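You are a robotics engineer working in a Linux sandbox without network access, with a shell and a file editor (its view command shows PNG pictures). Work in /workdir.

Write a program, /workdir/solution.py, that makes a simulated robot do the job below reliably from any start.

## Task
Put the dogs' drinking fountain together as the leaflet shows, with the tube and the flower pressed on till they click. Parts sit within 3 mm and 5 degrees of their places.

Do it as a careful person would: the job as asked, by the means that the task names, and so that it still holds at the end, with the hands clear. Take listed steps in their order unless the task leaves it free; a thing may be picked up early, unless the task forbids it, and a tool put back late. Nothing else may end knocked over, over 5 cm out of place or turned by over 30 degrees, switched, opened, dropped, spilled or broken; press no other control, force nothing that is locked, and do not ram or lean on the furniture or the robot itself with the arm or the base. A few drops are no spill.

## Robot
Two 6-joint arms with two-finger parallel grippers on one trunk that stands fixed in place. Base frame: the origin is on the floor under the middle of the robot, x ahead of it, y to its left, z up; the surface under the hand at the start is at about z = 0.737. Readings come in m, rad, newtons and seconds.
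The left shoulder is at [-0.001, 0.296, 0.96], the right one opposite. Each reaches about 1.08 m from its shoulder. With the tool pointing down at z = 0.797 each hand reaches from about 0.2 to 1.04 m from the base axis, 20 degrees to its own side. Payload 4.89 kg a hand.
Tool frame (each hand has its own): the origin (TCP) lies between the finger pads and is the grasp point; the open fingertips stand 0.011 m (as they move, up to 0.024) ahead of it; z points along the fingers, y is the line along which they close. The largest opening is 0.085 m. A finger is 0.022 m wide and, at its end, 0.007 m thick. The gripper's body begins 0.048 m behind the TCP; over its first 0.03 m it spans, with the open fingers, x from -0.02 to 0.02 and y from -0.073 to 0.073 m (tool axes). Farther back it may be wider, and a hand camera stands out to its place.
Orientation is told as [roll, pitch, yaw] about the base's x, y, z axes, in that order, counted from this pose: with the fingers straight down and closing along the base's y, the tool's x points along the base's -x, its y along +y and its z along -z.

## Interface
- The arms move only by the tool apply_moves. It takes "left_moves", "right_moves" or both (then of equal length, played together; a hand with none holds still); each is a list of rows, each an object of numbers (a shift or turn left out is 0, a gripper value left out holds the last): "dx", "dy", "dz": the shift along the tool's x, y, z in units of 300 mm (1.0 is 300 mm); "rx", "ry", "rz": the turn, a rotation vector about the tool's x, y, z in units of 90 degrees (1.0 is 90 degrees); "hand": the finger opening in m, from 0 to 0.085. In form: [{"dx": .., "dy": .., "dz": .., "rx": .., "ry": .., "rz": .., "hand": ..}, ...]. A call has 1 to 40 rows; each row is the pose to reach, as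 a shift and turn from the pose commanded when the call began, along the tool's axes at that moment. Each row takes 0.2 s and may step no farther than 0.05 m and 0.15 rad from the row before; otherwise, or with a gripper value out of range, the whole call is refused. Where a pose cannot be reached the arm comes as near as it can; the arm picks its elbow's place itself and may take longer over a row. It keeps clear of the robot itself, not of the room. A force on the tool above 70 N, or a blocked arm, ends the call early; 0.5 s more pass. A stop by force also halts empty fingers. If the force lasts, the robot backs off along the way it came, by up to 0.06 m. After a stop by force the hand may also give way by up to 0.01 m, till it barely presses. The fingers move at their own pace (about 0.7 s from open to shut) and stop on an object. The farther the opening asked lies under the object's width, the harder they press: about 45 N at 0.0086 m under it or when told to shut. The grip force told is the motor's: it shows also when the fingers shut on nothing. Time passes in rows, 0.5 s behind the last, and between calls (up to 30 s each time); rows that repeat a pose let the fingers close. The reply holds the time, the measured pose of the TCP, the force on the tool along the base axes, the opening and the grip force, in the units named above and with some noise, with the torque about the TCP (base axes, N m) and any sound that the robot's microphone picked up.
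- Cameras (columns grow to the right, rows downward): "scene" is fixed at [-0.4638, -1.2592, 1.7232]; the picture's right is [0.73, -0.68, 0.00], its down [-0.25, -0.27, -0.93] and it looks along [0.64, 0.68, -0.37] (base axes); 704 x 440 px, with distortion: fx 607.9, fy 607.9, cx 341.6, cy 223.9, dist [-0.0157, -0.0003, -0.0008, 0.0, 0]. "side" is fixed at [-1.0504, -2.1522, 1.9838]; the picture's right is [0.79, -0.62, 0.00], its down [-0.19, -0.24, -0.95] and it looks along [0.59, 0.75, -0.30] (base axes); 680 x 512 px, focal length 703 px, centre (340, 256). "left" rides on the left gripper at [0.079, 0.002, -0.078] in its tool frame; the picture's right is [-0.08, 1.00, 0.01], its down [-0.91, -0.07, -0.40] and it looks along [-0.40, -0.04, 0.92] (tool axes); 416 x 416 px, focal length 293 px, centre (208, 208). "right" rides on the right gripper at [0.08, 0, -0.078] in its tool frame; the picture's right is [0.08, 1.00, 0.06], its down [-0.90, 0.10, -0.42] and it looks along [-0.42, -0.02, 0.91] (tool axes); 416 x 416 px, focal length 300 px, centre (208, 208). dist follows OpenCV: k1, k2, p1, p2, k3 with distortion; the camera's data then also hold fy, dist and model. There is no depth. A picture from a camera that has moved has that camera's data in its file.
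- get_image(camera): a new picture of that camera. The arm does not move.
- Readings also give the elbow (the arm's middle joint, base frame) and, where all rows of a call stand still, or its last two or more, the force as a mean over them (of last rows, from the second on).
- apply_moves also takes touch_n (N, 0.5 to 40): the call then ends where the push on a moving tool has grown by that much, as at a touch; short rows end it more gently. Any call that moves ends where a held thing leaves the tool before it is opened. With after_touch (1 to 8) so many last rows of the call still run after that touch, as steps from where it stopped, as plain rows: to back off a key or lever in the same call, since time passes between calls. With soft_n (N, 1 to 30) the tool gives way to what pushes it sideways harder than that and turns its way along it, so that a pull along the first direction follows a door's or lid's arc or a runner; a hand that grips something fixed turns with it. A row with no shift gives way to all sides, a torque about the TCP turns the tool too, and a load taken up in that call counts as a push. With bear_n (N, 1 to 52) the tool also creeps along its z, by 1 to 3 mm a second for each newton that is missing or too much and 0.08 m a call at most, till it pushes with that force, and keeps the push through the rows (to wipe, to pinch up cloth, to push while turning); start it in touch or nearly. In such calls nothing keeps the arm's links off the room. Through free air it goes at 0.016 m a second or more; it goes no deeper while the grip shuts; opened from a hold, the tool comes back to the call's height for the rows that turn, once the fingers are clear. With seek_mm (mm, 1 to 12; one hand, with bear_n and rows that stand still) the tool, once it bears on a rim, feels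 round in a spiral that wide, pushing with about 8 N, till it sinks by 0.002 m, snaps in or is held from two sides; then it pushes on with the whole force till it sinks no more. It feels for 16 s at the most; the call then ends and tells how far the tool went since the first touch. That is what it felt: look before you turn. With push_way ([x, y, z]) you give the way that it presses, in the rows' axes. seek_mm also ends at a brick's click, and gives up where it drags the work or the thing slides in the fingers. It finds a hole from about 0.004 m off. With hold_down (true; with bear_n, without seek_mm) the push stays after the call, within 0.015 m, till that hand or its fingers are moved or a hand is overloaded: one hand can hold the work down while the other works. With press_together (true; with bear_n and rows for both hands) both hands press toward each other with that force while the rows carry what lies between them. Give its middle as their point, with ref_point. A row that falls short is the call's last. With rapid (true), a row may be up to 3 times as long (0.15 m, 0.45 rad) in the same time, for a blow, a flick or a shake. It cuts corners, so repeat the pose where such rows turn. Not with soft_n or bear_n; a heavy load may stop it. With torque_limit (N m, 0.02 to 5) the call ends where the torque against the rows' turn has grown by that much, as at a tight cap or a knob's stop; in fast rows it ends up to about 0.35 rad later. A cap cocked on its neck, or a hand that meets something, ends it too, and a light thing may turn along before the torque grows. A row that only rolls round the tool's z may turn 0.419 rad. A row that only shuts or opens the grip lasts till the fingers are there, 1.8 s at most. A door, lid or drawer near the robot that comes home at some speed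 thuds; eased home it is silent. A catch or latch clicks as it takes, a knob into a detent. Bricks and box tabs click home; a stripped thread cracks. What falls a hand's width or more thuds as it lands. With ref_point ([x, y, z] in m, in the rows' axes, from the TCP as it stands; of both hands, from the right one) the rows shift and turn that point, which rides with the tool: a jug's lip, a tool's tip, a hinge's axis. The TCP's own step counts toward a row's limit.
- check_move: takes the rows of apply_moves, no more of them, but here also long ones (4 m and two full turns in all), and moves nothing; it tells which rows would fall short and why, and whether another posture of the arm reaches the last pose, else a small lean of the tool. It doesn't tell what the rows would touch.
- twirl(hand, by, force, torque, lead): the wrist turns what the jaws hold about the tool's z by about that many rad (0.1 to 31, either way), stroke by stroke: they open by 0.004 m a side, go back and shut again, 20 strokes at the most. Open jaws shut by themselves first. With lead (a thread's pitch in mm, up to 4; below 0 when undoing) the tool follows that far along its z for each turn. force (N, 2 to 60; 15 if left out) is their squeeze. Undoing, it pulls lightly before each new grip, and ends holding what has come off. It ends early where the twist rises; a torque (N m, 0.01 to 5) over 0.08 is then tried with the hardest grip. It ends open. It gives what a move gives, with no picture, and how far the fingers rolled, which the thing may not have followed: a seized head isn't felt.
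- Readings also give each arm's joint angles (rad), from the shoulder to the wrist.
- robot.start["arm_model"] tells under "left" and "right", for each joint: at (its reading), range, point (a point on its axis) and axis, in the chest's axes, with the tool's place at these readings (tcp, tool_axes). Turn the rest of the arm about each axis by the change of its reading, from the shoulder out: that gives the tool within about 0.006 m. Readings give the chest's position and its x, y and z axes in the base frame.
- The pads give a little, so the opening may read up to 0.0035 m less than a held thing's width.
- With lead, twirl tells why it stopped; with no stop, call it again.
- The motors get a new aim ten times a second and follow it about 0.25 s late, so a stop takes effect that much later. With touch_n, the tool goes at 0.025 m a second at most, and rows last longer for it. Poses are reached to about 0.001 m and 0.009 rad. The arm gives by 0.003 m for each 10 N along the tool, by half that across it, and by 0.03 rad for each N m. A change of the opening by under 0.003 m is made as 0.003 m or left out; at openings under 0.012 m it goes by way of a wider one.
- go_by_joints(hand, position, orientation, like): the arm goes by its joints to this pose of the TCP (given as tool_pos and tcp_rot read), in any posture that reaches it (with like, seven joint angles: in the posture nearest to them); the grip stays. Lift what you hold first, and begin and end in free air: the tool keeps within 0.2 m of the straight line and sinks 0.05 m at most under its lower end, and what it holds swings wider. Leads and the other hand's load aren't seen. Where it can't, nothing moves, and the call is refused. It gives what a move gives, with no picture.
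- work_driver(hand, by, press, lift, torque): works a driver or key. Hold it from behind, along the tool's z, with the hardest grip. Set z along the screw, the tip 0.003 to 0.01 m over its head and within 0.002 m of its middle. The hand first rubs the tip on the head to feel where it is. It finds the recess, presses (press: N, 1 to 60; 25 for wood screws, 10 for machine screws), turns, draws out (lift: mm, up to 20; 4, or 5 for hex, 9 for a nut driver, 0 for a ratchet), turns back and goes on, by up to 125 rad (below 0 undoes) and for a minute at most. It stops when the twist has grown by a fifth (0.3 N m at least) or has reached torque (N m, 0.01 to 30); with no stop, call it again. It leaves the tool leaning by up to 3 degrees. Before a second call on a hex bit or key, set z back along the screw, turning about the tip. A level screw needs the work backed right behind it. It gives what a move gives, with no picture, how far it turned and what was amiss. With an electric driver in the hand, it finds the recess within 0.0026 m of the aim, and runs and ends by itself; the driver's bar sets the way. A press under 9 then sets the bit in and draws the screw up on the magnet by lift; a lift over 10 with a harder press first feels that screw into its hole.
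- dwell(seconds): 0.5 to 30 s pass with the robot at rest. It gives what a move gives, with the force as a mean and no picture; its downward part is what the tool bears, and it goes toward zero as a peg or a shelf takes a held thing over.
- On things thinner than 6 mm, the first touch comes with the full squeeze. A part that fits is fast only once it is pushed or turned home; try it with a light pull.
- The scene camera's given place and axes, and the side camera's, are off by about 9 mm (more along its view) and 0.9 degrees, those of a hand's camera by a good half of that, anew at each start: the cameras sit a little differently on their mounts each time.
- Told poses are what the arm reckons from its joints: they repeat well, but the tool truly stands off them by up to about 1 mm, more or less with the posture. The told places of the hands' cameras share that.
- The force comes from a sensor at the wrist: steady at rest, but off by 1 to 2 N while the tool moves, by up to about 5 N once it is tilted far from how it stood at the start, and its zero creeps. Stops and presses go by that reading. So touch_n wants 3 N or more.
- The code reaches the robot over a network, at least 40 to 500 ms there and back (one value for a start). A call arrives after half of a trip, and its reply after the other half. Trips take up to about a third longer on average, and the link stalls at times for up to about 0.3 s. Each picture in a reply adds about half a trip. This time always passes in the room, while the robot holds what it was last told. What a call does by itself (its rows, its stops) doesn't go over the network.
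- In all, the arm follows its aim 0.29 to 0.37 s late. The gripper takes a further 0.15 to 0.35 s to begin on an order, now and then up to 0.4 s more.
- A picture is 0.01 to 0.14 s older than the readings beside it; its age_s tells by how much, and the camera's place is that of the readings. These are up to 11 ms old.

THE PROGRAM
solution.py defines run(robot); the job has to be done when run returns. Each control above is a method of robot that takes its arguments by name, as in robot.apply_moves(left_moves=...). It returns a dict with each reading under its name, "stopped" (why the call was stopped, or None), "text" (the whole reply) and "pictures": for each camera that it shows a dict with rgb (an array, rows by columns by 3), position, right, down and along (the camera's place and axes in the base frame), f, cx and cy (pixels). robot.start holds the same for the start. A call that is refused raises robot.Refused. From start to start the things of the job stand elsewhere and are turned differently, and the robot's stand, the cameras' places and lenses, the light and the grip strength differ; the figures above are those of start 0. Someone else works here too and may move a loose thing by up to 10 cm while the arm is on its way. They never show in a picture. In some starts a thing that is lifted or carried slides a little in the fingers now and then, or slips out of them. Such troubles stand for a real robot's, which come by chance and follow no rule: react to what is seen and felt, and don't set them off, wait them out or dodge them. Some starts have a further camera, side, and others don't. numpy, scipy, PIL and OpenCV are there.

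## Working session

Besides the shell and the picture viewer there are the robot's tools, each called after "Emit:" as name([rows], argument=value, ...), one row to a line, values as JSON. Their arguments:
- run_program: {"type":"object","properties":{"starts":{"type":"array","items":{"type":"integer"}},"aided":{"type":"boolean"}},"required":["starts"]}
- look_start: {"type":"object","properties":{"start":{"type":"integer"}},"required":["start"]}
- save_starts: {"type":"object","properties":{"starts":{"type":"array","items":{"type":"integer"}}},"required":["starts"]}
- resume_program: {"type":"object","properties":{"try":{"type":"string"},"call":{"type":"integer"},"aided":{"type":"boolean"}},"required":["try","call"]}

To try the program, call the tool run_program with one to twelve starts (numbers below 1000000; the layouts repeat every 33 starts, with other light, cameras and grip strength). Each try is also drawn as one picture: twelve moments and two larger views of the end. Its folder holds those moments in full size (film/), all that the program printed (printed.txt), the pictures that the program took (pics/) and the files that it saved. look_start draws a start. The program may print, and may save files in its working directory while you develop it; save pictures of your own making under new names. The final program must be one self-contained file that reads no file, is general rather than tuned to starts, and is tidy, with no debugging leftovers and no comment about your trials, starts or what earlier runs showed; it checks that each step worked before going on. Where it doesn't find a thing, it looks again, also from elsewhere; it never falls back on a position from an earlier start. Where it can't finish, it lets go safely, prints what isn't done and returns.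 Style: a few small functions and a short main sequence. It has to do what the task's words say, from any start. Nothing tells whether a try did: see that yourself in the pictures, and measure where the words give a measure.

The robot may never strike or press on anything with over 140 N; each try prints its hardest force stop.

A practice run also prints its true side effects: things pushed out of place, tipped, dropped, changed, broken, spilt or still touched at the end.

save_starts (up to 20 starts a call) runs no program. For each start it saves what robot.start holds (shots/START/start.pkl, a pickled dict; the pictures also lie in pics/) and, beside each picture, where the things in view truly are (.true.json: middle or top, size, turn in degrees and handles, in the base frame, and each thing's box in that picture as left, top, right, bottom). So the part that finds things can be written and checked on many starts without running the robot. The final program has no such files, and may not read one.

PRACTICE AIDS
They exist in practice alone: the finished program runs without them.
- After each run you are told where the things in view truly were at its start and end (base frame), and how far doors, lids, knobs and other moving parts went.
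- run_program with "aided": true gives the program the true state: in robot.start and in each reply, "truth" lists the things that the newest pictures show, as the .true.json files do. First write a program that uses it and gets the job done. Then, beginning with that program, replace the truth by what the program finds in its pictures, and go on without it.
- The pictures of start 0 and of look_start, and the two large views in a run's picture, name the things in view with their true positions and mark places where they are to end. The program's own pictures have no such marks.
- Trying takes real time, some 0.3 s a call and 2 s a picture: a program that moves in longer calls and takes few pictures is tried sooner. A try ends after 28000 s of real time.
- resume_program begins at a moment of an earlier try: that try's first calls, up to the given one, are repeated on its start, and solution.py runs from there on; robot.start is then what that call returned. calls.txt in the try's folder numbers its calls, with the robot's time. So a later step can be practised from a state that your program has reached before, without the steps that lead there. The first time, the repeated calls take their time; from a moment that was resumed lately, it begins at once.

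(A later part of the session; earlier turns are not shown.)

```bash
cd /workdir; cat dev/p3_task.py; cat dev/p9_debug.py; cat dev/lg.sh
```

```text
# ---------------------------------------------------------------- the bench

class Bench:
    """Both arms and what is known of the things on the table."""

    def __init__(self, robot):
        self.left, self.right = self.arms = Arm(robot, 'left'), Arm(robot, 'right')
        self.table = TABLE
        self.fitted, self.failed_grasps = [BASIN], []
        for part in (BASIN,) + LEAFLET:
            part.pose, part.astray, part.clicked = None, False, False

    def others(self, part):
        return [other for other in (BASIN,) + LEAFLET if other is not part and other.pose is not None]

    def nearest(self, pose):
        """The arms, the one nearer to the pose first."""
        return sorted(self.arms, key=lambda arm: np.linalg.norm(pose[:3, 3] - arm.shoulder))

    def park(self, arm):
        """Draws the hand back toward its shoulder, out of the other's way and off the wall."""
        way = unit((BASIN.pose[:3, 3] - arm.shoulder) * (1, 1, 0))
        spot = arm.shoulder + 0.34 * turn((arm is self.right) * -45 * DEG * UP) @ way + 0.08 * UP
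        if np.linalg.norm(arm.pose[:3, 3] - spot) > 0.02:
            arm.move(self.overhead(arm, arm.aim), frame(spot, leaning(arm.bearing(spot), 0)))

    def overhead(self, arm, pose):
        """The pose lifted clear of all things, and drawn in where that is out of reach."""
        pose = raised(pose, self.table + 0.19)
        excess = max(0, arm.posture(pose)[0] - 0.808)
        return shifted(pose, 1.1 * excess * unit((arm.shoulder - pose[:3, 3]) * (1, 1, 0)))

    def travel(self, arm, pose, gap=0.085):
        """Takes the empty hand over all things to the pose."""
        self.park(self.left if arm is self.right else self.right)
        if arm.aim[2, 3] < self.table + 0.15:
            arm.move(self.overhead(arm, arm.aim))
        arm.move(self.overhead(arm, arm.aim), self.overhead(arm, pose), pose, gap=gap)

    def let_go(self, arm):
        """Eases off, opens the fingers a little and lifts the hand clear."""
        if arm.aim[2, 3] < arm.pose[2, 3] - MM:
            arm.move(raised(arm.aim, arm.pose[2, 3]))
        arm.set_gap(arm.gap + 12 * MM)
        arm.move(self.overhead(arm, shifted(arm.aim, 0.04 * UP)), step=0.025)

    def view(self, arm, target, distance, swing=0.0, lean=0.0):
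        self.travel(arm, arm.viewpoint(target, distance, swing, lean))
        return arm.look()

    def views(self, target, distance, swings):
        """Pictures of the target by the nearer hand from several sides, given in degrees."""
        arm = self.nearest(frame(target))[0]
        return [self.view(arm, target, distance, swing * DEG, 15 * DEG * bool(swing)) for swing in swings]

    def places(self):
        """Points on the table, beside and before the basin, around which to look for parts."""
        return BASIN.pose[:3, 3] + [(0, 0.2, 0), (-0.07, -0.27, 0), (-0.2, -0.25, 0), (-0.17, 0, 0), (-0.15, 0.2, 0)]

    def fountain(self):
        """The fitted parts as one shape."""
        shape = Part('fountain', np.vstack([part.rings + part.seat * np.array([0, 0, 1, 1, 0])
                                            for part in self.fitted]) / MM, hue=BASIN.hue)
        shape.pose = BASIN.pose
        return shape


def find_basin(bench):
    """Turns the hand cameras over the table from where they are until one sees the basin."""
    for heading, arm in product((25, 0, 50, -25), (bench.right, bench.left)):
        arm.move(frame(arm.aim[:3, 3], leaning(-arm.sign * heading * DEG, 20 * DEG)))
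        views = [arm.look()]
        eye, along = views[0].camera[:3, 3], views[0].camera[:3, 2]
        middle = eye + along * (TABLE - eye[2]) / along[2]
        pose, score = search(views, BASIN, middle, 0.4, np.arange(-0.03, 0.031, 0.01), play=10)
        if score > 0.5:
            BASIN.pose = pose
            return
    raise Trouble('the basin was not found')


def calibrate(bench):
    """Views the basin from several sides to find each camera's true mounting and the table's height."""
    find_basin(bench)
    for arm, doubt in zip(bench.nearest(BASIN.pose), (1.0, 0.5 * MM)):
        views, sightings = [], []
        for swing, lean in ((0, 35), (60, 20), (30, 0), (-30, 0), (-60, 20)):
            view = bench.view(arm, BASIN.pose[:3, 3] + 0.05 * UP, 0.28, swing * DEG, lean * DEG)
            pose, score = search([view], BASIN, BASIN.pose[:3, 3], 0.13, np.arange(-0.02, 0.021, 0.008), play=10)
            if score > 0.45:
                views.append(view)
                sightings.append(refine([view], BASIN, pose, freedom(10, 10, 2)))
        steady = [i for i, pose in enumerate(sightings) if apart(pose, sightings[-1]) < 0.035]
        if len(steady) < 4:
            raise Trouble('the basin did not stay in sight')
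        views, sightings = [views[i] for i in steady], [sightings[i] for i in steady]
        arm.correction, pose = solve_mount(views, sightings, BASIN.pose, doubt)
        if min(support([view], BASIN, pose)[0] for view in views) < 0.45:
            raise Trouble('the basin moved while it was measured')
        if doubt > 0.1:
            BASIN.pose, bench.table = pose, pose[2, 3]
    return True


def survey(bench):
    """Looks over the table and notes where the loose parts stand."""
    scores = dict.fromkeys(LEAFLET, 0.42)
    for middle in bench.places():
        doubtful = [part for part in LEAFLET if scores[part] < part.sure]
        views = bench.views(middle, 0.42, (-25, 25)) if doubtful else []
        finds = [(part, *search(views, part, middle, 0.3, (0, BOARD), [BASIN])) for part in doubtful]
        for part, pose, score in sorted(finds, key=lambda find: -find[2]):
            if score > scores[part] and all(apart(pose, other.pose) > 0.03 for other in bench.others(part)):
                part.pose, scores[part] = pose, score


def relocate(bench, part):
    """Searches for a part that was moved or has fallen, beginning where it was last."""
    last = [] if part.pose is None else [np.r_[part.pose[:2, 3], bench.table]]
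    finds, others = [], bench.others(part)
    for middle in [*last, BASIN.pose[:3, 3], *bench.places()]:
        views = bench.views(middle, 0.36, (-45, 0, 45))
        finds.append(search(views, part, middle, 0.22, (0, BOARD), others))
        if best(finds)[1] < part.sure + 0.04:
            finds.append(hunt(views, part, middle, others))
        if best(finds)[1] >= part.sure:
            break
    if best(finds)[1] < 0.6 * part.sure:
        raise Trouble(f'the {part.name} was not found')
    part.pose, part.astray = best(finds)[0], False


def sight(bench, views, part):
    """Updates a loose part's pose from close views."""
    others, finds = bench.others(part), []
    if tilt(part.pose) < 10 * DEG:
        levels = bench.table - part.pose[2, 3] + np.array([0, BOARD])
        finds.append(match(views, part, spins(part, frame(part.pose[:3, 3])), grid(0.012, 0.0015, levels),
                           freedom(5, 0.1, 0, 20), others))
    askew, score = settle(views, part, part.pose, others)
    pose, score = best(finds + [(askew, score - 0.08 * len(finds))])
    if score < 0.65 * part.sure:
        raise Trouble(f'the {part.name} is not where it was')
    part.pose = pose


def sight_fountain(bench, view, cover=(), doubt=0.0):
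    """Updates the fountain's pose from a view in which parts may cover it, if it is off by more than doubt."""
    shape = bench.fountain()
    pose, score = match([view], shape, [shape.pose], grid(0.009, 0.0015), freedom(5, 0.02), cover)
    if score < 0.3:
        pose, score = match([view], shape, [shape.pose], grid(0.12, 0.003), freedom(5, 0.02), cover)
        if score < 0.45:
            raise Trouble('the basin is not where it was')
    if apart(pose, shape.pose) > doubt:
        for part in bench.fitted:
            part.pose = frame((*pose[:2, 3], bench.table + part.seat))


def sight_seat(bench, view, part):
    """Where the part's foot has to go: on the axis of its mate, as this view shows it."""
    sight_fountain(bench, view, [part])
    centre = BASIN.pose
    if part.mate:
        centre = refine([view], part.mate, part.mate.pose, freedom(1, 0.02), bench.others(part.mate), (2.5, 2, 1.5))
    return np.r_[centre[:2, 3], bench.table + part.seat]


def squashed(arm, part):
    """How the grip flattens the part, in the part's frame."""
    return np.diag([1, min(1, (arm.gap + MM) / part.width) if part is FOAM else 1, 1, 1])


def check_grip(bench, arm, view, part, grip):
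    """The held part's pose in the tool frame, measured anew since it may have slid in the fingers."""
    pose, flat, pivot = view.tool @ grip, squashed(arm, part), frame(part.grip_height * UP)
    spin = 5 * (part is FLOWER)
    swung = [pose @ nudged(pivot, (0, 0, 0, 0, angle * DEG, 0)) @ np.linalg.inv(pivot) @ flat
             for angle in range(-24, 25, 3)]
    slid, score = match([view], part, swung, grid(0.018, 0.001) @ pose[:3, [0, 2, 1]].T, freedom(2, 2, 3, spin),
                        bench.fitted, 10)
    still = match([view], part, [pose @ flat], np.zeros((1, 3)), freedom(0.2, 0.2, 0.2, spin), bench.fitted)
    pose, score = best([still, (slid, score - 0.07)])
    if arm.gap < part.width - 6 * MM or score < 0.2 or part.hue and colour_share([view], part, pose)[0] < 0.3:
        raise Trouble(f'the {part.name} has slipped')
    part.pose = pose @ np.linalg.inv(flat)
    part.pose[:3, :3] = Rotation.from_matrix(part.pose[:3, :3]).as_matrix()
    return np.linalg.inv(view.tool) @ part.pose


def seated(bench, part):
    """Looks at the part on the fountain and tells whether it is home."""
    arm = min(bench.arms, key=lambda arm: apart(arm.pose, BASIN.pose))
    view = bench.view(arm, BASIN.pose[:3, 3] + (part.seat + part.height) * UP, 0.24)
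    if part is not DISH:
        sight_fountain(bench, view, [part])
    poses, others = spins(part, shifted(BASIN.pose, part.seat * UP)), bench.others(part)
    home, score = match([view], part, poses, grid(0.001, 0.001), freedom(1, 0.5, 1, 20), others)
    proud, rival = match([view], part, poses, grid(0.004, 0.002, np.arange(0.004, 0.04, 0.003)),
                         freedom(3, 3, 3, 20), others)
    part.pose = home if score > 0.8 * rival else proud
    return max(score, rival) > 0.65 * part.sure and near_seat(part, 2.5 * MM, 4 * DEG)


def near_seat(part, height, angle):
    """Whether the part is on the fountain's axis, and no higher over its seat and no more tilted than this."""
    over = part.pose[2, 3] - BASIN.pose[2, 3] - part.seat
    return apart(part.pose, BASIN.pose) < 3 * MM and over < height and tilt(part.pose) < angle


# ---------------------------------------------------------------- planning

# The arm takes the part at the pose start, with the fingers opened to gap and the tool at grasp in the part's frame.
Route = namedtuple('Route', 'cost arm gap grasp start goal')


def cheapest(options):
    return min((option for option in options if option), key=lambda option: option[0], default=None)


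def room(bench, arm, part, tool, gap):
    """How far the hand and wrist stay from the table and from the things other than the part."""
    wrist = arm.wrist(tool)
    if (wrist[0, :2] > np.maximum(tool[:2, 3] + 0.06, BASIN.pose[:2, 3] + (0.08, 0.3))).any():
        return 0.0  # the leaflet and the wall are there
    points = np.vstack([carried(tool, gripper_points(gap)), wrist - 0.09 * UP])
    return min(clearance(points, bench.others(part)), 2 * (points[:, 2].min() - bench.table))


def stances(bench, arm, part, pose, gap, grasp, beyond):
    """Costs and poses, spun about the part's axis, of the ways to have the part in this grasp at this pose."""
    for spin in range(0, 360, 60 if part is FLOWER else 15):
        spun = nudged(pose, (0, 0, 0, 0, 0, spin * DEG))
        tool = spun @ grasp
        slant = 180 - tilt(tool) / DEG
        above = shifted(tool, (carry_height(bench, part, pose) - pose[2, 3]) * UP)
        if slant < 72 and arm.reaches(tool, above, shifted(above, beyond * spun[:3, 0])):
            spare = min(room(bench, arm, part, backed(tool, distance), gap) for distance in (0, 0.02, 0.04))
            failures = sum(apart(tool, failed) < 0.02 and abs(tool[:3, 1] @ failed[:3, 1]) > 0.8
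                           for failed in bench.failed_grasps)
            if spare > 1.5 * MM:
                roll = abs(arm.posture(tool)[1]) / DEG
                yield slant ** 2 / 30 + roll / 6 + 3 * max(0, 8 - spare / MM) + 25 * failures, spun


def plan(bench, part, goal, leans, beyond=0.0):
    """The cheapest route that brings the part to the goal pose, with a deep and wide grip if there is one."""
    for depth, margin in np.array(((16, 18), (8, 12), (4, 8), (0, 8), (-3, 8))) * MM:
        routes, gap = [], part.width + margin
        for arm, lean in product(bench.arms, leans):
            grasp = hold(part, lean * DEG, depth)
            start = cheapest(stances(bench, arm, part, part.pose, gap, grasp, 0))
            end = start and cheapest(stances(bench, arm, part, goal, gap, grasp, beyond))
            if end:
                cost = start[0] + end[0] + 50 * np.linalg.norm(part.pose[:3, 3] - arm.shoulder) - depth / MM
                routes.append(Route(cost, arm, gap, grasp, start[1], end[1]))
        if routes:
            return cheapest(routes)


def choose_route(bench, part):
    """A route to the seat or, where that is awkward, to a free spot from which the part is easier to take."""
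    upright = tilt(part.pose) < 10 * DEG
    direct = plan(bench, part, shifted(BASIN.pose, part.seat * UP), range(0 if upright else -20, 26, 5),
                  OVERSHOOT * part.wide)
    leans = range(0, 41, 5) if upright else range(-40, 41, 10) if part.wide else range(-150, 151, 15)
    spot = free_spot(bench, part)
    for slope, heading in [(0, 0)] + list(product(() if upright or part.wide else (55, 90), (0, 90, -90))):
        goal = frame(spot, turn(heading * DEG * UP) @ turn((0, -slope * DEG, 0)))
        relay = plan(bench, part, shifted(goal, (spot[2] - carried(goal, skin(part))[:, 2].min()) * UP), leans)
        if direct or relay:
            route = cheapest([direct, relay and relay._replace(cost=relay.cost + 35)])
            return route, route is direct
    raise Trouble(f'the {part.name} cannot be reached')


def carry_height(bench, part, pose):
    """The height for the part's foot at which it clears all things, tilted as at this pose."""
    sag = part.radius * np.sin(tilt(pose)) + part.height * max(0, -pose[2, 2])
    return max(bench.table + (0.135 if TUBE in bench.fitted else 0.11) + sag, pose[2, 3])


def free_spot(bench, part):
    """A clear place on the table before the basin, which both hands reach."""
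    def space(spot):
        return min([0.045] + [apart(frame(spot), other.pose) - other.radius - max(part.radius, part.height)
                              for other in bench.others(part) if other not in bench.fitted])

    return max(BASIN.pose[:3, 3] + circle(0.185, 0, (180 + np.array([0, -15, 15, -30, 30, -45, 45])) * DEG), key=space)


# ---------------------------------------------------------------- handling

def pick(bench, part, route):
    """Grips the part, watching it on the way down, and returns its pose in the tool frame."""
    def tool(distance=0.0):
        spun = [nudged(part.pose, (0, 0, 0, 0, 0, spin * DEG)) for spin in range(0, 360, 60 if part is FLOWER else 1)]
        part.pose = max(spun, key=lambda pose: pose[:3, 0] @ route.start[:3, 0])
        return backed(part.pose @ route.grasp, distance)

    arm, views, clear = route.arm, [], part.height - part.grip_height + 0.035
    bench.travel(arm, tool(0.1), route.gap)
    for distance in (clear, clear - 0.005):
        views.append(arm.look())
        sight(bench, views[-1:], part)
        sight(bench, views, part)
        arm.move(tool(distance))
    arm.feel(tool(), 5, 4 * MM)
    if np.linalg.norm(arm.pose[:3, 3] - tool()[:3, 3]) < 4 * MM:
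        arm.set_gap(part.width - part.squeeze)
    if abs(arm.gap - part.width) > 6 * MM:
        bench.failed_grasps.append(tool())
        raise Trouble(f'the fingers missed the {part.name}')
    view, flat, loose = arm.look(), squashed(arm, part), tilt(part.pose) > DEG
    slack = freedom(2, 0.1 + 2 * loose, 3 * loose, 10 * (part is FLOWER))
    pose, _ = match([view], part, [part.pose @ flat], grid(0.002, 0.001), slack, bench.others(part))
    return np.linalg.inv(view.tool) @ pose @ np.linalg.inv(flat)


def carry(bench, arm, part, goal, grip):
    """Lifts the held part and takes it over the goal; returns a view from there and the grip that it shows."""
    try:
        for pose, step in ((arm.aim @ grip, 0.02), (goal, 0.03)):
            arm.move(raised(pose, carry_height(bench, part, pose)) @ np.linalg.inv(grip), step=step)
    finally:
        part.pose = arm.pose @ grip
    view = arm.look()
    return view, check_grip(bench, arm, view, part, grip)


def set_down(bench, arm, part, goal, grip):
    """Carries the held part to the goal on the table and lets go."""
    _, grip = carry(bench, arm, part, goal, grip)
    tool, part.pose = goal @ np.linalg.inv(grip), goal
    arm.move(shifted(tool, 0.04 * UP), step=0.02)
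    arm.feel(shifted(tool, -3 * MM * UP), 4)
    bench.let_go(arm)


def lower(bench, arm, part, goal, grip):
    """Lowers the held part to the goal, trying a little to each side where it catches."""
    angles = np.arange(6) * 2.4
    for i, aside in enumerate(np.vstack([np.zeros((2, 3)), circle(1.2 * MM, 0, angles), circle(2.2 * MM, 0, angles)])):
        home = shifted(goal, aside) @ np.linalg.inv(grip)
        if aside.any():
            arm.move(raised(home, arm.pose[2, 3] + 1.5 * MM))
        arm.feel(shifted(home, -3 * MM * UP), 6 if i else 4, 2.5 * MM)
        if (arm.pose @ grip)[2, 3] > goal[2, 3] + part.short and i % 4 == 1:
            grip = check_grip(bench, arm, arm.look(), part, grip)
        if (arm.pose @ grip)[2, 3] < goal[2, 3] + part.short:
            return
    raise Trouble(f'the {part.name} does not go down')


def insert(bench, arm, part, goal, grip):
    """Carries the held part over the fountain, lines it up, lowers it home and lets go."""
    def tool(height):
        pose = raised(goal, bench.table + height) @ np.linalg.inv(grip)
        if room(bench, arm, part, goal @ np.linalg.inv(grip), arm.gap) <= 0:
            raise Trouble(f'the {part.name} sits askew in the fingers')
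        return pose

    view, grip = carry(bench, arm, part, shifted(goal, OVERSHOOT * part.wide * goal[:3, 0]), grip)
    if part.wide:
        sight_fountain(bench, view, [part], doubt=6 * MM)
    if not part.wide or apart(goal, BASIN.pose) > 4 * MM:
        goal = frame(sight_seat(bench, view, part), goal[:3, :3])
    if part.entry < 0.08:
        arm.move(tool(0.11), tool(part.entry + 0.02), step=0.02)
        view = arm.look()
        grip = check_grip(bench, arm, view, part, grip)
        goal = frame(sight_seat(bench, view, part), goal[:3, :3])
        if apart(goal, part.pose) > 0.02:
            raise Trouble('the basin has moved')
    arm.move(tool(part.entry + 0.008))
    clicks = arm.clicks
    lower(bench, arm, part, goal, grip)
    if part.clicks:
        arm.feel(shifted(arm.aim, -0.017 * UP), 28, MM)
    part.pose = goal
    bench.let_go(arm)
    part.clicked = arm.clicks > clicks


def bring(bench, part):
    """Moves the part one leg of its way; tells whether that led to its seat."""
    route, to_seat = choose_route(bench, part)
    arm, goal = route.arm, route.goal
    if to_seat and part.wide:  # in the hand it would hide its seat
        bench.travel(arm, raised(goal, bench.table + 0.14) @ route.grasp)
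        goal = frame(sight_seat(bench, arm.look(), part), goal[:3, :3])
    grip = pick(bench, part, route)
    origin = arm.pose @ grip
    try:
        (insert if to_seat else set_down)(bench, arm, part, goal, grip)
    except Trouble as trouble:
        if abs(arm.gap - part.width) > 6 * MM:
            raise
        print(f'Trouble: {trouble}; putting the {part.name} back')
        set_down(bench, arm, part, origin, grip)
        raise Trouble(f'the {part.name} has to be taken anew') from None
    part.astray = tilt(goal) > 10 * DEG
    return to_seat


def push_home(bench, part):
    """Presses on the part from above with the fingertips: lightly, or till it clicks."""
    top = BASIN.pose[:3, 3] + (part.seat + part.push_height) * UP
    for lean, arm in product(np.arange(0, 41, 5) * DEG, bench.nearest(BASIN.pose)):
        axes = leaning(arm.bearing(top), lean)
        tool = frame(top - axes @ (min(lean / 10, 0.01), 0, fingertip(part.push_gap)), axes)
        if arm.reaches(shifted(tool, 0.04 * UP)):
            break
    bench.travel(arm, shifted(tool, 0.04 * UP), part.push_gap)
    tool = shifted(tool, (sight_seat(bench, arm.look(), part) - top) * (1, 1, 0))
    arm.move(shifted(tool, 0.035 * UP))
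    clicks = arm.clicks
    arm.feel(shifted(tool, -0.01 * UP), 10)
    for step in (MM, 3 * MM):
        if part.clicks and not part.clicked and arm.clicks == clicks:
            arm.feel(shifted(tool, -0.035 * UP), 40, step)
    arm.move(bench.overhead(arm, shifted(arm.aim, 0.04 * UP)))
    part.clicked |= arm.clicks > clicks


def fit(bench, part):
    """One go at bringing the part home; tells whether it is there."""
    def done():
        return seated(bench, part) and (part.clicked or not part.clicks)

    if part.astray or part.pose is None:
        sight_fountain(bench, bench.views(BASIN.pose[:3, 3], 0.42, (0,))[0])
        relocate(bench, part)
    part.astray = True
    if not near_seat(part, 4 * MM, 5 * DEG) and not bring(bench, part):
        return False
    if done():
        return True
    if near_seat(part, part.short + 6 * MM, 12 * DEG):
        push_home(bench, part)
        if done():
            return True
    part.astray = True
    raise Trouble(f'the {part.name} did not go home')


def persist(bench, step, *details):
    """Repeats a step until it has worked, freeing the hands after each trouble."""
    for _ in range(10):
        try:
            if step(bench, *details):
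                return
        except Trouble as trouble:
            print('Trouble:', trouble)
            for arm in bench.arms:
                if arm.pose[2, 3] < bench.table + 0.18:
                    bench.let_go(arm)
    raise Trouble('a step failed again and again')


def run(robot):
    bench = Bench(robot)
    try:
        persist(bench, calibrate)
        survey(bench)
        for part in LEAFLET:
            persist(bench, fit, part)
            bench.fitted.append(part)
        for arm in bench.arms:
            bench.park(arm)
    except Trouble as trouble:
        print('Stopped:', trouble)
    missing = [part.name for part in LEAFLET if part not in bench.fitted]
    print('Not fitted: ' + ', '.join(missing) if missing else 'The fountain is complete.')


# ---- development wrapper
import pickle as _pk, sys as _sys, traceback as _tb
np.set_printoptions(precision=1, suppress=True, linewidth=170)
_LOG, _TRUE, _OUT = [], {}, []
_NAMES = {'basin': 'fountain basin', 'fountain': 'fountain basin', 'pump': 'fountain pump', 'cartridge': 'carbon cartridge', 'flower': 'flower spout'}
def _p(*a): _OUT.append(' '.join(map(str, a)))
_print = print
def print(*a): _p('PRINT', *a); _print('[call %d]' % len(_LOG), *a)
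def _who(n=2):
    f = _sys._getframe(n); out = []
    while f and f.f_code.co_name != 'run':
        if f.f_code.co_name not in ('play', 'picture', 'look', 'w', 'call', '<listcomp>', '<genexpr>', 'best', '<lambda>'): out.append(f.f_code.co_name)
        f = f.f_back
    return '<'.join(out[:3])
_DROPS = {}
def _force_drop(k):
    f = _sys._getframe()
    while f.f_code.co_name != 'carry': f = f.f_back
    part = f.f_locals['part']
    if f.f_locals['step'] == 0.03 and part.name in _DROPS:
        rows = list(k.values())[0]; n = int(_DROPS.pop(part.name) * len(rows)); _p('FORCED DROP', part.name, n, len(rows))
        rows[:] = rows[:max(n - 1, 0)] + [dict(r, hand=part.width + .01) for r in rows[max(n - 1, 0):n + 1] + [rows[min(n, len(rows) - 1)]] * 4]
        _LATE.append(part)
_LATE = []
_move = Arm.move
def move(self, *a, **k):
    try: _move(self, *a, **k)
    finally:
        if _LATE: _LATE.clear(); self.aim = self.pose; raise Trouble('forced drop')
Arm.move = move
class _Rec:
    def __init__(s, robot):
        s.r, s.start, s.Refused = robot, robot.start, robot.Refused
        for t in robot.start.get('truth') or []: _TRUE[t['name']] = t
    def __getattr__(s, name):
        def call(**k):
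            if name == 'apply_moves' and _DROPS and _who().startswith('move<move<carry'): _force_drop(k)
            r = getattr(s.r, name)(**k); _LOG.append((name, k, r))
            if r.get('pictures'):
                for t in r.get('truth') or []: _TRUE[t['name']] = t
            if name == 'apply_moves':
                h = 'left' if 'left_moves' in k else 'right'; st = r['stopped'] or ''
                _p('#%d' % len(_LOG), '%.0fs' % r['t'], h[0], _who().replace('move<move', 'move'), np.array(r[h + '_tool_pos']) * 1000, np.array(r[h + '_tcp_rot']) / DEG, 'F', np.array(r[h + '_force']), 'gap %.1f %.0fN' % (r[h + '_finger_gap'] * 1000, r[h + '_grasp_force']), {a: b for a, b in k.items() if 'moves' not in a} or '', 'TOUCH' if 'as was asked' in st else st, *[l for l in r['text'].split('\n') if not l.startswith(('t:', 'left_', 'right_', 'chest', 'left joints', 'right joints', 'stopped'))])
            return r
        return call
def _show(part, pose):
    if pose is None: return 'None'
    t = _TRUE.get(_NAMES.get(part.name, part.name)); s = '%s tilt %.1f' % (pose[:3, 3] * 1000, tilt(pose) / DEG)
    H = {'basin': 80, 'fountain': 80, 'pump': 44, 'foam sleeve': 24, 'riser tube': 82, 'filter holder': 28, 'cartridge': 18, 'drinking dish': 32, 'flower': 28}[part.name]
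    if t: s += ' err %s ttilt %s' % ((pose[:3, 3] + pose[:3, 2] * H / 2000 - t['centre']) * 1000, t['tilt'])
    return s
_FITS = []
def _wrap(name, fmt):
    f = globals().get(name)
    def w(*a, **k):
        r = f(*a, **k); who = _who()
        if not who.startswith(('search', 'match', 'hunt', 'settle')):
            _p('   @%d' % len(_LOG), name, who.split('<')[0], fmt(r, *a))
            if name in ('match', 'search', 'refine'): _FITS.append((len(_LOG), who, a[0], a[1], r if name == 'refine' else r[0]))
            if not _KEEP: _FITS.clear()
        return r
    if f: globals()[name] = w
_KEEP = False
_wrap('match', lambda r, v, p, *a: '%s %.2f %s' % (p.name, r[1], _show(p, r[0])))
_wrap('search', lambda r, v, p, *a: '%s %.2f %s' % (p.name, r[1], _show(p, r[0])))
_wrap('refine', lambda r, v, p, *a: '%s %s' % (p.name, _show(p, r)))
_wrap('solve_mount', lambda r, v, *a: '%s %s basin %s %s' % (r[0][:3, 3] * 1000, Rotation.from_matrix(r[0][:3, :3]).as_rotvec() * 1000, _show(BASIN, r[1]), [round(float(support([x], BASIN, r[1])[0]), 2) for x in v]))
_wrap('hunt', lambda r, v, p, *a: '%s %.2f %s' % (p.name, r[1], _show(p, r[0])))
_wrap('settle', lambda r, v, p, *a: '%s %.2f %s' % (p.name, r[1], _show(p, r[0])))
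_wrap('choose_route', lambda r, b, p, *a: p.name + ' %s cost %.0f %s lean %.0f gap %.0f goal tilt %.0f' % ('direct' if r[1] else 'relay', r[0].cost, r[0].arm.side, np.arctan2(r[0].grasp[0, 2], -r[0].grasp[2, 2]) / DEG, r[0].gap * 1000, tilt(r[0].goal) / DEG))
_wrap('check_grip', lambda r, b, a, v, p, g: '%s col %.2f %s' % ('SLID' if abs(r - g)[:3, 3].max() > .001 else 'SAME', colour_share([v], p, v.tool @ r)[0], _show(p, v.tool @ r)))
_wrap('seated', lambda r, *a: str(r))
_run = run
def run(robot):
    try: _run(_Rec(robot))
    except Exception:
        print(_tb.format_exc()); raise
    finally:
        if not _KEEP:
            _pk.dump((robot.start, _LOG), open('log.pkl', 'wb')); open('log.txt', 'w').write('\n'.join(_OUT) + '\n')
# lg.sh RUN FROM TO
awk -v a=$2 -v b=$3 '{ if (match($0,/[#@][0-9]+/)) n=substr($0,RSTART+1,RLENGTH-1)+0; if (n>=a && n<=b) print }' /workdir/runs/$1/log.txt | sed "s/ttilt/tt/;s/  */ /g;s/\[ /[/g;s/match //;s/{'touch_n': \([0-9]*\)}/T\1/;s/ (.* hand)//;s/; the commanded.*//;s/^\(#[0-9]*\) [0-9]*s/\1/" | cut -c1-170
```

Emit:
run_program(starts=[2,3,4,7,9,10,11,12,14,17,18,31], aided=true)

```text
start 2: the program ran to its end; ended at 295 s after 168 calls; force stops 0; side effects: none; picture: runs/013_start2/film.png
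truly, at the start (base frame, m): fountain basin middle [0.802, -0.149, 0.79], turned -97.0 degrees; fountain pump middle [0.696, 0.091, 0.78], turned 72.0 degrees; foam sleeve middle [0.7, 0.204, 0.77], turned -67.0 degrees; filter holder middle [0.809, -0.366, 0.772], turned -89.0 degrees; carbon cartridge middle [0.518, -0.485, 0.759], turned -170.0 degrees; drinking dish middle [0.813, 0.151, 0.774], turned -119.0 degrees; riser tube middle [0.865, -0.476, 0.799], turned -138.0 degrees; flower spout middle [0.642, -0.339, 0.764], turned -103.0 degrees; pump parts board middle [0.785, 0.141, 0.756], turned -92.0 degrees
truly, at the end (base frame, m): fountain basin middle [0.802, -0.148, 0.79], turned -98.0 degrees; fountain pump middle [0.803, -0.148, 0.778], turned 55.0 degrees; foam sleeve middle [0.803, -0.148, 0.777], turned -104.0 degrees; filter holder middle [0.803, -0.148, 0.811], turned -74.0 degrees; carbon cartridge middle [0.803, -0.148, 0.81], turned -125.0 degrees; drinking dish middle [0.804, -0.148, 0.839], turned -127.0 degrees; riser tube middle [0.803, -0.148, 0.829], turned -110.0 degrees; flower spout middle [0.803, -0.148, 0.874], turned -89.0 degrees
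[call 168] The fountain is complete.

start 3: the program ran to its end; ended at 322 s after 172 calls; force stops 0; side effects: none; picture: runs/013_start3/film.png
truly, at the start (base frame, m): fountain basin middle [0.738, 0.114, 0.777], turned 100.0 degrees; fountain pump middle [0.625, 0.314, 0.767], turned 95.0 degrees; foam sleeve middle [0.613, 0.477, 0.757], turned 63.0 degrees; filter holder middle [0.804, -0.092, 0.759], turned -161.0 degrees; carbon cartridge middle [0.76, -0.203, 0.754], turned 171.0 degrees; drinking dish middle [0.72, 0.403, 0.761], turned -38.0 degrees; riser tube middle [0.892, -0.158, 0.786], turned 1.0 degrees; flower spout middle [0.619, -0.231, 0.751], turned -176.0 degrees; pump parts board middle [0.693, 0.403, 0.743], turned -85.0 degrees; spout parts board middle [0.798, -0.122, 0.746], turned -68.0 degrees
truly, at the end (base frame, m): fountain basin middle [0.739, 0.114, 0.777], turned 100.0 degrees; fountain pump middle [0.739, 0.114, 0.765], turned 81.0 degrees; foam sleeve middle [0.739, 0.114, 0.764], turned 50.0 degrees; filter holder middle [0.739, 0.114, 0.798], turned -144.0 degrees; carbon cartridge middle [0.739, 0.114, 0.797], turned -173.0 degrees; drinking dish middle [0.739, 0.114, 0.826], turned -69.0 degrees; riser tube middle [0.739, 0.114, 0.816], turned 15.0 degrees; flower spout middle [0.739, 0.114, 0.861], turned 150.0 degrees
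[call 172] The fountain is complete.

start 4: the program ran to its end; ended at 367 s after 207 calls; force stops 0; side effects: none; picture: runs/013_start4/film.png
truly, at the start (base frame, m): fountain basin middle [0.745, -0.241, 0.785], turned -94.0 degrees; fountain pump middle [0.732, -0.049, 0.775], turned 86.0 degrees; foam sleeve middle [0.72, 0.104, 0.765], turned 65.0 degrees; filter holder middle [0.84, 0.049, 0.767], turned 155.0 degrees; carbon cartridge middle [0.462, -0.504, 0.754], turned 15.0 degrees; drinking dish middle [0.751, -0.475, 0.769], turned 139.0 degrees; riser tube middle [0.812, -0.573, 0.794], turned 60.0 degrees; flower spout middle [0.514, -0.399, 0.759], turned 172.0 degrees; pump parts board middle [0.807, 0.04, 0.751], turned -92.0 degrees; spout parts board middle [0.729, -0.482, 0.754], turned -94.0 degrees
truly, at the end (base frame, m): fountain basin middle [0.745, -0.241, 0.785], turned -94.0 degrees; fountain pump middle [0.744, -0.241, 0.773], turned 79.0 degrees; filter holder middle [0.745, -0.241, 0.806], turned 132.0 degrees; carbon cartridge middle [0.746, -0.241, 0.805], turned 50.0 degrees; drinking dish middle [0.745, -0.241, 0.834], turned 158.0 degrees; riser tube middle [0.744, -0.241, 0.824], turned 75.0 degrees; flower spout middle [0.745, -0.241, 0.869], turned -150.0 degrees
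truly, parts that move: pink gift box front wall turns from 90 (shut) to 0 (open) degrees: 0 at the start, 0 to 0 on the way, 0 at the end
[call 104] Trouble: stopped in row 4 (right hand): the held thing left the tool; the commanded pose is now the measured one
[call 178] Trouble: stopped in row 5 (right hand): the held thing left the tool; the commanded pose is now the measured one
[call 207] The fountain is complete.

start 7: the program ran to its end; ended at 424 s after 189 calls; force stops 0; side effects: none; picture: runs/013_start7/film.png
truly, at the start (base frame, m): fountain basin middle [0.873, -0.036, 0.771], turned -100.0 degrees; fountain pump middle [0.798, 0.13, 0.761], turned -2.0 degrees; foam sleeve middle [0.799, 0.252, 0.751], turned 120.0 degrees; filter holder middle [0.922, 0.201, 0.753], turned 41.0 degrees; carbon cartridge middle [0.837, -0.365, 0.748], turned -89.0 degrees; drinking dish middle [0.951, -0.249, 0.755], turned -30.0 degrees; riser tube middle [0.972, -0.369, 0.78], turned 95.0 degrees; flower spout middle [0.613, -0.265, 0.745], turned -135.0 degrees
truly, at the end (base frame, m): fountain basin middle [0.873, -0.036, 0.771], turned -100.0 degrees; fountain pump middle [0.874, -0.036, 0.759], turned 0.0 degrees; foam sleeve middle [0.873, -0.036, 0.758], turned 117.0 degrees; filter holder middle [0.874, -0.035, 0.792], turned 28.0 degrees; carbon cartridge middle [0.874, -0.035, 0.791], turned -73.0 degrees; drinking dish middle [0.874, -0.035, 0.82], turned -7.0 degrees; riser tube middle [0.874, -0.036, 0.811], turned 111.0 degrees; flower spout middle [0.874, -0.036, 0.856], turned -150.0 degrees
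[call 189] The fountain is complete.

start 9: the program ran to its end; ended at 359 s after 182 calls; force stops 0; side effects: none; picture: runs/013_start9/film.png
truly, at the start (base frame, m): fountain basin middle [0.794, -0.029, 0.778], turned -115.0 degrees; fountain pump middle [0.77, 0.165, 0.768], turned -34.0 degrees; foam sleeve middle [0.835, 0.317, 0.758], turned -176.0 degrees; filter holder middle [0.833, -0.263, 0.76], turned 86.0 degrees; carbon cartridge middle [0.607, -0.222, 0.747], turned -4.0 degrees; drinking dish middle [0.913, 0.205, 0.762], turned 157.0 degrees; riser tube middle [0.825, -0.373, 0.787], turned -35.0 degrees; flower spout middle [0.711, -0.208, 0.76], turned 87.0 degrees; spout parts board middle [0.803, -0.265, 0.747], turned -105.0 degrees
truly, at the end (base frame, m): fountain basin middle [0.794, -0.029, 0.778], turned -115.0 degrees; fountain pump middle [0.795, -0.028, 0.766], turned -34.0 degrees; foam sleeve middle [0.795, -0.028, 0.765], turned 170.0 degrees; filter holder middle [0.796, -0.029, 0.799], turned 102.0 degrees; carbon cartridge middle [0.797, -0.029, 0.798], turned 11.0 degrees; drinking dish middle [0.795, -0.029, 0.827], turned 142.0 degrees; riser tube middle [0.795, -0.028, 0.817], turned -21.0 degrees; flower spout middle [0.795, -0.028, 0.862], turned 91.0 degrees
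[call 182] The fountain is complete.

start 10: the program ran to its end; ended at 312 s after 176 calls; force stops 0; side effects: none; picture: runs/013_start10/film.png
truly, at the start (base frame, m): fountain basin middle [0.842, -0.002, 0.787], turned -99.0 degrees; fountain pump middle [0.735, 0.183, 0.777], turned -57.0 degrees; foam sleeve middle [0.772, 0.354, 0.767], turned 67.0 degrees; filter holder middle [0.89, -0.238, 0.769], turned 3.0 degrees; carbon cartridge middle [0.56, -0.342, 0.756], turned -111.0 degrees; drinking dish middle [0.871, 0.25, 0.771], turned 119.0 degrees; riser tube middle [0.937, -0.364, 0.796], turned 148.0 degrees; flower spout middle [0.647, -0.227, 0.761], turned -71.0 degrees; pump parts board middle [0.84, 0.247, 0.753], turned -103.0 degrees; spout parts board middle [0.855, -0.276, 0.756], turned -96.0 degrees
truly, at the end (base frame, m): fountain basin middle [0.843, -0.002, 0.787], turned -99.0 degrees; fountain pump middle [0.843, -0.003, 0.775], turned -56.0 degrees; foam sleeve middle [0.843, -0.002, 0.774], turned 54.0 degrees; filter holder middle [0.843, -0.003, 0.808], turned 18.0 degrees; carbon cartridge middle [0.844, -0.003, 0.807], turned -95.0 degrees; drinking dish middle [0.843, -0.003, 0.836], turned 104.0 degrees; riser tube middle [0.843, -0.003, 0.826], turned 163.0 degrees; flower spout middle [0.843, -0.003, 0.872], turned -90.0 degrees
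[call 176] The fountain is complete.

start 11: the program ran to its end; ended at 329 s after 191 calls; force stops 0; side effects: none; picture: runs/013_start11/film.png
truly, at the start (base frame, m): fountain basin middle [0.831, 0.183, 0.788], turned 97.0 degrees; fountain pump middle [0.676, 0.451, 0.778], turned -78.0 degrees; foam sleeve middle [0.658, 0.537, 0.768], turned -9.0 degrees; filter holder middle [0.786, 0.504, 0.77], turned -108.0 degrees; carbon cartridge middle [0.551, -0.102, 0.757], turned 30.0 degrees; drinking dish middle [0.883, -0.034, 0.772], turned 12.0 degrees; riser tube middle [0.92, -0.136, 0.797], turned 4.0 degrees; flower spout middle [0.671, -0.079, 0.762], turned 132.0 degrees; pump parts board middle [0.749, 0.483, 0.754], turned -74.0 degrees; spout parts board middle [0.857, -0.059, 0.757], turned -81.0 degrees
truly, at the end (base frame, m): fountain basin middle [0.831, 0.183, 0.788], turned 97.0 degrees; fountain pump middle [0.831, 0.183, 0.776], turned -107.0 degrees; foam sleeve middle [0.832, 0.183, 0.775], turned -53.0 degrees; filter holder middle [0.831, 0.184, 0.809], turned -134.0 degrees; carbon cartridge middle [0.832, 0.184, 0.808], turned 48.0 degrees; drinking dish middle [0.831, 0.183, 0.837], turned -5.0 degrees; riser tube middle [0.831, 0.183, 0.827], turned 21.0 degrees; flower spout middle [0.831, 0.183, 0.872], turned 150.0 degrees
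[call 191] The fountain is complete.

start 12: the program ran to its end; ended at 288 s after 169 calls; force stops 0; side effects: none; picture: runs/013_start12/film.png
truly, at the start (base frame, m): fountain basin middle [0.757, -0.181, 0.778], turned -106.0 degrees; fountain pump middle [0.757, -0.021, 0.768], turned -130.0 degrees; foam sleeve middle [0.753, 0.12, 0.758], turned 68.0 degrees; filter holder middle [0.774, -0.402, 0.76], turned 61.0 degrees; carbon cartridge middle [0.464, -0.335, 0.747], turned 176.0 degrees; drinking dish middle [0.864, 0.031, 0.762], turned 57.0 degrees; riser tube middle [0.791, -0.529, 0.787], turned -127.0 degrees; flower spout middle [0.571, -0.396, 0.752], turned 77.0 degrees; spout parts board middle [0.752, -0.435, 0.747], turned -107.0 degrees; pump parts board middle [0.837, 0.053, 0.744], turned -96.0 degrees
truly, at the end (base frame, m): fountain basin middle [0.757, -0.181, 0.778], turned -106.0 degrees; fountain pump middle [0.757, -0.18, 0.766], turned -129.0 degrees; foam sleeve middle [0.757, -0.18, 0.765], turned 37.0 degrees; filter holder middle [0.758, -0.18, 0.799], turned 88.0 degrees; carbon cartridge middle [0.758, -0.18, 0.798], turned -173.0 degrees; drinking dish middle [0.757, -0.18, 0.827], turned 57.0 degrees; riser tube middle [0.757, -0.18, 0.817], turned -97.0 degrees; flower spout middle [0.757, -0.18, 0.863], turned 90.0 degrees
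[call 169] The fountain is complete.

start 14: the program ran to its end; ended at 255 s after 133 calls; force stops 0; side effects: none; picture: runs/013_start14/film.png
truly, at the start (base frame, m): fountain basin middle [0.762, -0.154, 0.781], turned -90.0 degrees; fountain pump middle [0.767, 0.063, 0.771], turned -180.0 degrees; foam sleeve middle [0.786, 0.211, 0.761], turned 16.0 degrees; filter holder middle [0.832, -0.396, 0.763], turned -102.0 degrees; carbon cartridge middle [0.757, -0.488, 0.758], turned 112.0 degrees; drinking dish middle [0.881, 0.105, 0.765], turned -140.0 degrees; riser tube middle [0.907, -0.492, 0.79], turned -103.0 degrees; flower spout middle [0.621, -0.412, 0.755], turned -77.0 degrees; pump parts board middle [0.846, 0.111, 0.747], turned -99.0 degrees
truly, at the end (base frame, m): fountain basin middle [0.763, -0.154, 0.781], turned -90.0 degrees; fountain pump middle [0.763, -0.155, 0.769], turned 166.0 degrees; foam sleeve middle [0.763, -0.155, 0.768], turned -14.0 degrees; filter holder middle [0.832, -0.396, 0.763], turned -102.0 degrees; carbon cartridge middle [0.757, -0.488, 0.758], turned 112.0 degrees; drinking dish middle [0.882, 0.104, 0.765], turned -140.0 degrees; riser tube middle [0.907, -0.492, 0.79], turned -103.0 degrees; flower spout middle [0.621, -0.412, 0.755], turned -77.0 degrees
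[call 77] Trouble: the riser tube is not where it was
[call 85] Trouble: the right hand cannot look at [ 0.4 -0.3  0.7]
[call 91] Trouble: the right hand cannot look at [ 0.4 -0.3  0.7]
[call 97] Trouble: the right hand cannot look at [ 0.4 -0.3  0.7]
[call 103] Trouble: the right hand cannot look at [ 0.4 -0.3  0.7]
[call 109] Trouble: the right hand cannot look at [ 0.4 -0.3  0.7]
[call 115] Trouble: the right hand cannot look at [ 0.4 -0.3  0.7]
[call 121] Trouble: the right hand cannot look at [ 0.4 -0.3  0.7]
[call 127] Trouble: the right hand cannot look at [ 0.4 -0.3  0.7]
[call 133] Trouble: the right hand cannot look at [ 0.4 -0.3  0.7]
[call 133] Stopped: a step failed again and again
[call 133] Not fitted: riser tube, filter holder, cartridge, drinking dish, flower

start 17: the program ran to its end; ended at 296 s after 170 calls; force stops 0; side effects: none; picture: runs/013_start17/film.png
truly, at the start (base frame, m): fountain basin middle [0.823, 0.041, 0.781], turned -147.0 degrees; fountain pump middle [0.767, 0.202, 0.771], turned 173.0 degrees; foam sleeve middle [0.697, 0.334, 0.761], turned -20.0 degrees; filter holder middle [0.825, 0.341, 0.763], turned 7.0 degrees; carbon cartridge middle [0.659, -0.277, 0.75], turned 5.0 degrees; drinking dish middle [0.875, -0.171, 0.765], turned -126.0 degrees; riser tube middle [0.946, -0.284, 0.79], turned -81.0 degrees; flower spout middle [0.609, -0.155, 0.755], turned 86.0 degrees; pump parts board middle [0.789, 0.336, 0.747], turned -55.0 degrees
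truly, at the end (base frame, m): fountain basin middle [0.824, 0.041, 0.781], turned -147.0 degrees; fountain pump middle [0.824, 0.041, 0.769], turned 156.0 degrees; foam sleeve middle [0.823, 0.041, 0.768], turned -31.0 degrees; filter holder middle [0.824, 0.041, 0.802], turned -6.0 degrees; carbon cartridge middle [0.824, 0.041, 0.801], turned 21.0 degrees; drinking dish middle [0.824, 0.041, 0.83], turned -127.0 degrees; riser tube middle [0.824, 0.041, 0.82], turned -65.0 degrees; flower spout middle [0.824, 0.041, 0.866], turned 90.0 degrees
[call 170] The fountain is complete.

start 18: the program ran to its end; ended at 349 s after 177 calls; force stops 0; side effects: none; picture: runs/013_start18/film.png
truly, at the start (base frame, m): fountain basin middle [0.762, -0.07, 0.786], turned -77.0 degrees; fountain pump middle [0.731, 0.193, 0.776], turned 80.0 degrees; foam sleeve middle [0.792, 0.271, 0.766], turned -33.0 degrees; filter holder middle [0.805, -0.287, 0.768], turned 8.0 degrees; carbon cartridge middle [0.693, -0.38, 0.763], turned -169.0 degrees; drinking dish middle [0.869, 0.171, 0.77], turned 54.0 degrees; riser tube middle [0.818, -0.435, 0.795], turned -17.0 degrees; flower spout middle [0.56, -0.29, 0.76], turned 175.0 degrees; spout parts board middle [0.763, -0.326, 0.755], turned -93.0 degrees; pump parts board middle [0.827, 0.169, 0.752], turned -119.0 degrees
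truly, at the end (base frame, m): fountain basin middle [0.762, -0.07, 0.786], turned -77.0 degrees; fountain pump middle [0.762, -0.069, 0.774], turned 50.0 degrees; foam sleeve middle [0.762, -0.07, 0.773], turned -46.0 degrees; filter holder middle [0.763, -0.068, 0.807], turned 23.0 degrees; carbon cartridge middle [0.763, -0.068, 0.806], turned 159.0 degrees; drinking dish middle [0.763, -0.069, 0.835], turned 26.0 degrees; riser tube middle [0.762, -0.069, 0.825], turned 13.0 degrees; flower spout middle [0.762, -0.069, 0.871], turned 149.0 degrees
[call 177] The fountain is complete.

start 31: the program ran to its end; ended at 301 s after 120 calls; force stops 0; side effects: none; picture: runs/013_start31/film.png
truly, at the start (base frame, m): fountain basin middle [0.822, -0.019, 0.784], turned -105.0 degrees; fountain pump middle [0.826, 0.18, 0.774], turned 71.0 degrees; foam sleeve middle [0.837, 0.323, 0.764], turned 115.0 degrees; filter holder middle [0.9, -0.235, 0.766], turned 157.0 degrees; carbon cartridge middle [0.672, -0.312, 0.754], turned 90.0 degrees; drinking dish middle [0.939, 0.24, 0.768], turned 39.0 degrees; riser tube middle [0.963, -0.315, 0.793], turned -156.0 degrees; flower spout middle [0.672, -0.229, 0.758], turned -10.0 degrees; spout parts board middle [0.884, -0.251, 0.753], turned -75.0 degrees
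truly, at the end (base frame, m): fountain basin middle [0.822, -0.019, 0.784], turned -105.0 degrees; fountain pump middle [0.821, -0.019, 0.772], turned 57.0 degrees; foam sleeve middle [0.837, 0.322, 0.764], turned 114.0 degrees; filter holder middle [0.9, -0.235, 0.766], turned 157.0 degrees; carbon cartridge middle [0.672, -0.312, 0.754], turned 90.0 degrees; drinking dish middle [0.939, 0.24, 0.768], turned 39.0 degrees; riser tube middle [0.963, -0.315, 0.793], turned -156.0 degrees; flower spout middle [0.672, -0.229, 0.758], turned -10.0 degrees; pump parts board middle [0.904, 0.247, 0.75], turned -100.0 degrees
truly, parts that move: pink gift box right inner wall turns from 90 (shut) to 0 (open) degrees: 0 at the start, 0 to 0 on the way, 0 at the end; pink gift box right front ear turns from 90 (shut) to 0 (open) degrees: -0 at the start, -0 to -0 on the way, -0 at the end; pink gift box right outer wall turns from 90 (shut) to 0 (open) degrees: -0 at the start, -0 to -0 on the way, -0 at the end; pink gift box front wall turns from 90 (shut) to 0 (open) degrees: 0 at the start, 0 to 0 on the way, 0 at the end
[call 73] Trouble: the fingers missed the foam sleeve
[call 80] Trouble: stopped in row 13 (left hand): the arm was blocked (forearm on something outside); the commanded pose is now the measured one
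[call 85] Trouble: stopped in row 13 (left hand): the arm was blocked (forearm on something outside); the commanded pose is now the measured one
[call 90] Trouble: stopped in row 13 (left hand): the arm was blocked (forearm on something outside); the commanded pose is now the measured one
[call 95] Trouble: stopped in row 13 (left hand): the arm was blocked (forearm on something outside); the commanded pose is now the measured one
[call 100] Trouble: stopped in row 13 (left hand): the arm was blocked (forearm on something outside); the commanded pose is now the measured one
[call 105] Trouble: stopped in row 13 (left hand): the arm was blocked (forearm on something outside); the commanded pose is now the measured one
[call 110] Trouble: stopped in row 13 (left hand): the arm was blocked (forearm on something outside); the commanded pose is now the measured one
[call 115] Trouble: stopped in row 13 (left hand): the arm was blocked (forearm on something outside); the commanded pose is now the measured one
[call 120] Trouble: stopped in row 13 (left hand): the arm was blocked (forearm on something outside); the commanded pose is now the measured one
[call 120] Stopped: a step failed again and again
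[call 120] Not fitted: foam sleeve, riser tube, filter holder, cartridge, drinking dish, flower
```

```bash
cd /workdir; sh dev/lg.sh 013_start14 26 40 | grep -v '^#'; echo; sh dev/lg.sh 013_start14 74 86
```

```text
 @29 search survey pump 0.75 [768.7 63.1 748.3] tilt 0.0 err [1.7 0.1 -0.7] tt 0
 @29 search survey foam sleeve 0.82 [786.5 210.4 748.3] tilt 0.0 err [0.5 -0.6 -0.7] tt 0
 @29 search survey riser tube 0.25 [800.6 243.6 740.3] tilt 0.0 err [-106.4 735.6 -8.7] tt 0
 @29 search survey filter holder 0.42 [888.3 101.2 748.3] tilt 0.0 err [56.3 497.2 -0.7] tt 0
 @29 search survey cartridge 0.00 None
 @29 search survey drinking dish 0.73 [883.1 105. 748.3] tilt 0.0 err [2.1 0. -0.7] tt 0
 @29 search survey flower 0.08 [1063. -226.8 748.3] tilt 0.0 err [442. 185.2 7.3] tt 0
 @34 search survey riser tube 0.53 [422.4 -316.6 740.3] tilt 0.0 err [-484.6 175.4 -8.7] tt 0
 @34 search survey filter holder 0.74 [831.8 -397.3 748.3] tilt 0.0 err [-0.2 -1.3 -0.7] tt 0
 @34 search survey cartridge 0.83 [757.2 -489.4 748.3] tilt 0.0 err [0.2 -1.4 -0.7] tt 0
 @34 search survey flower 0.73 [621.1 -412.6 740.3] tilt 0.0 err [0.1 -0.6 -0.7] tt 0
 @34 choose_route bring pump direct cost 32 left lean 5 gap 61 goal tilt 0
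 @37 sight pump 0.59 [767.2 62.8 748.3] tilt 0.0 err [0.2 -0.2 -0.7] tt 0
 @37 settle sight pump 0.62 [768. 62.9 746.9] tilt 1.0 err [0.8 -0.4 -2.1] tt 0
 @37 sight pump 0.59 [767.3 62.8 748.3] tilt 0.0 err [0.3 -0.2 -0.7] tt 0
 @37 settle sight pump 0.61 [768. 62.8 746.9] tilt 0.8 err [0.8 -0.4 -2.1] tt 0
 @39 sight pump 0.59 [767. 62.6 748.3] tilt 0.0 err [0. -0.4 -0.7] tt 0
 @39 settle sight pump 0.61 [767.6 62.6 747.3] tilt 0.7 err [0.5 -0.6 -1.7] tt 0
 @39 sight pump 0.65 [767.1 62.6 748.3] tilt 0.0 err [0.1 -0.4 -0.7] tt 0
 @39 settle sight pump 0.65 [767.8 62.7 747.1] tilt 0.7 err [0.7 -0.6 -1.9] tt 0

 @74 sight_fountain fountain 0.79 [762.4 -154.8 740.3] tilt 0.0 err [-0.6 -0.8 -0.7] tt 0
 @74 seated foam sleeve 0.82 [763. -155.8 754.8] tilt 0.2 err [0.1 -0.8 -1.2] tt 0
 @74 seated foam sleeve 0.81 [762.3 -155. 756.7] tilt 0.7 err [-0.6 -0.1 0.7] tt 0
 @74 seated done True
 @74 choose_route bring riser tube direct cost 7 right lean 0 gap 33 goal tilt 0
#75 l move<park [323.6 205.4 1040.4] [-0.3 -0.2 -16.1] F [-0.7 0.1 -0.4] gap 85.1 0N 
#76 r move<travel [422.5 -316. 907.6] [0.1 -0.2 0. ] F [-0.2 -0.1 0.3] gap 33.2 0N 
 @77 sight riser tube 0.03 [434.1 -325.5 740.3] tilt 0.0 err [-472.9 166.5 -8.7] tt 0
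 @77 settle sight riser tube -0.04 [426.5 -318.7 741.3] tilt 4.2 err [-482.9 175.1 -7.8] tt 0
PRINT Trouble: the riser tube is not where it was
#78 r set_gap<let_go<persist [422.5 -316.2 907.7] [0.1 -0.2 0. ] F [-0.4 0.1 0.3] gap 45.1 0N 
#79 r move<let_go [422.1 -316.3 947.5] [0.1 -0.2 0. ] F [-0.3 -0.1 -0.9] gap 45.1 0N 
#80 r move<travel [667. -152.6 1044.1] [0.1 0.1 10.5] F [-0.4 0.2 -0.7] gap 85.1 0N 
 @81 sight_fountain fountain 0.75 [763.1 -155. 740.3] tilt 0.0 err [0.1 -1. -0.7] tt 0
#82 r move<travel [350.9 -206.4 963.2] [0. -14.9 -49.8] F [0.2 0.2 -0.3] gap 85.1 0N 
#84 r move<travel [355.3 -294. 989.4] [0. 0.2 -4.9] F [-0.7 0.2 -0.3] gap 85.1 0N 
PRINT Trouble: the right hand cannot look at [0.4 -0.3 0.7]
#86 r move<travel [667.2 -153. 1043.6] [0. -0.1 10.3] F [-0.9 -0.3 -0.6] gap 85.1 0N 
```

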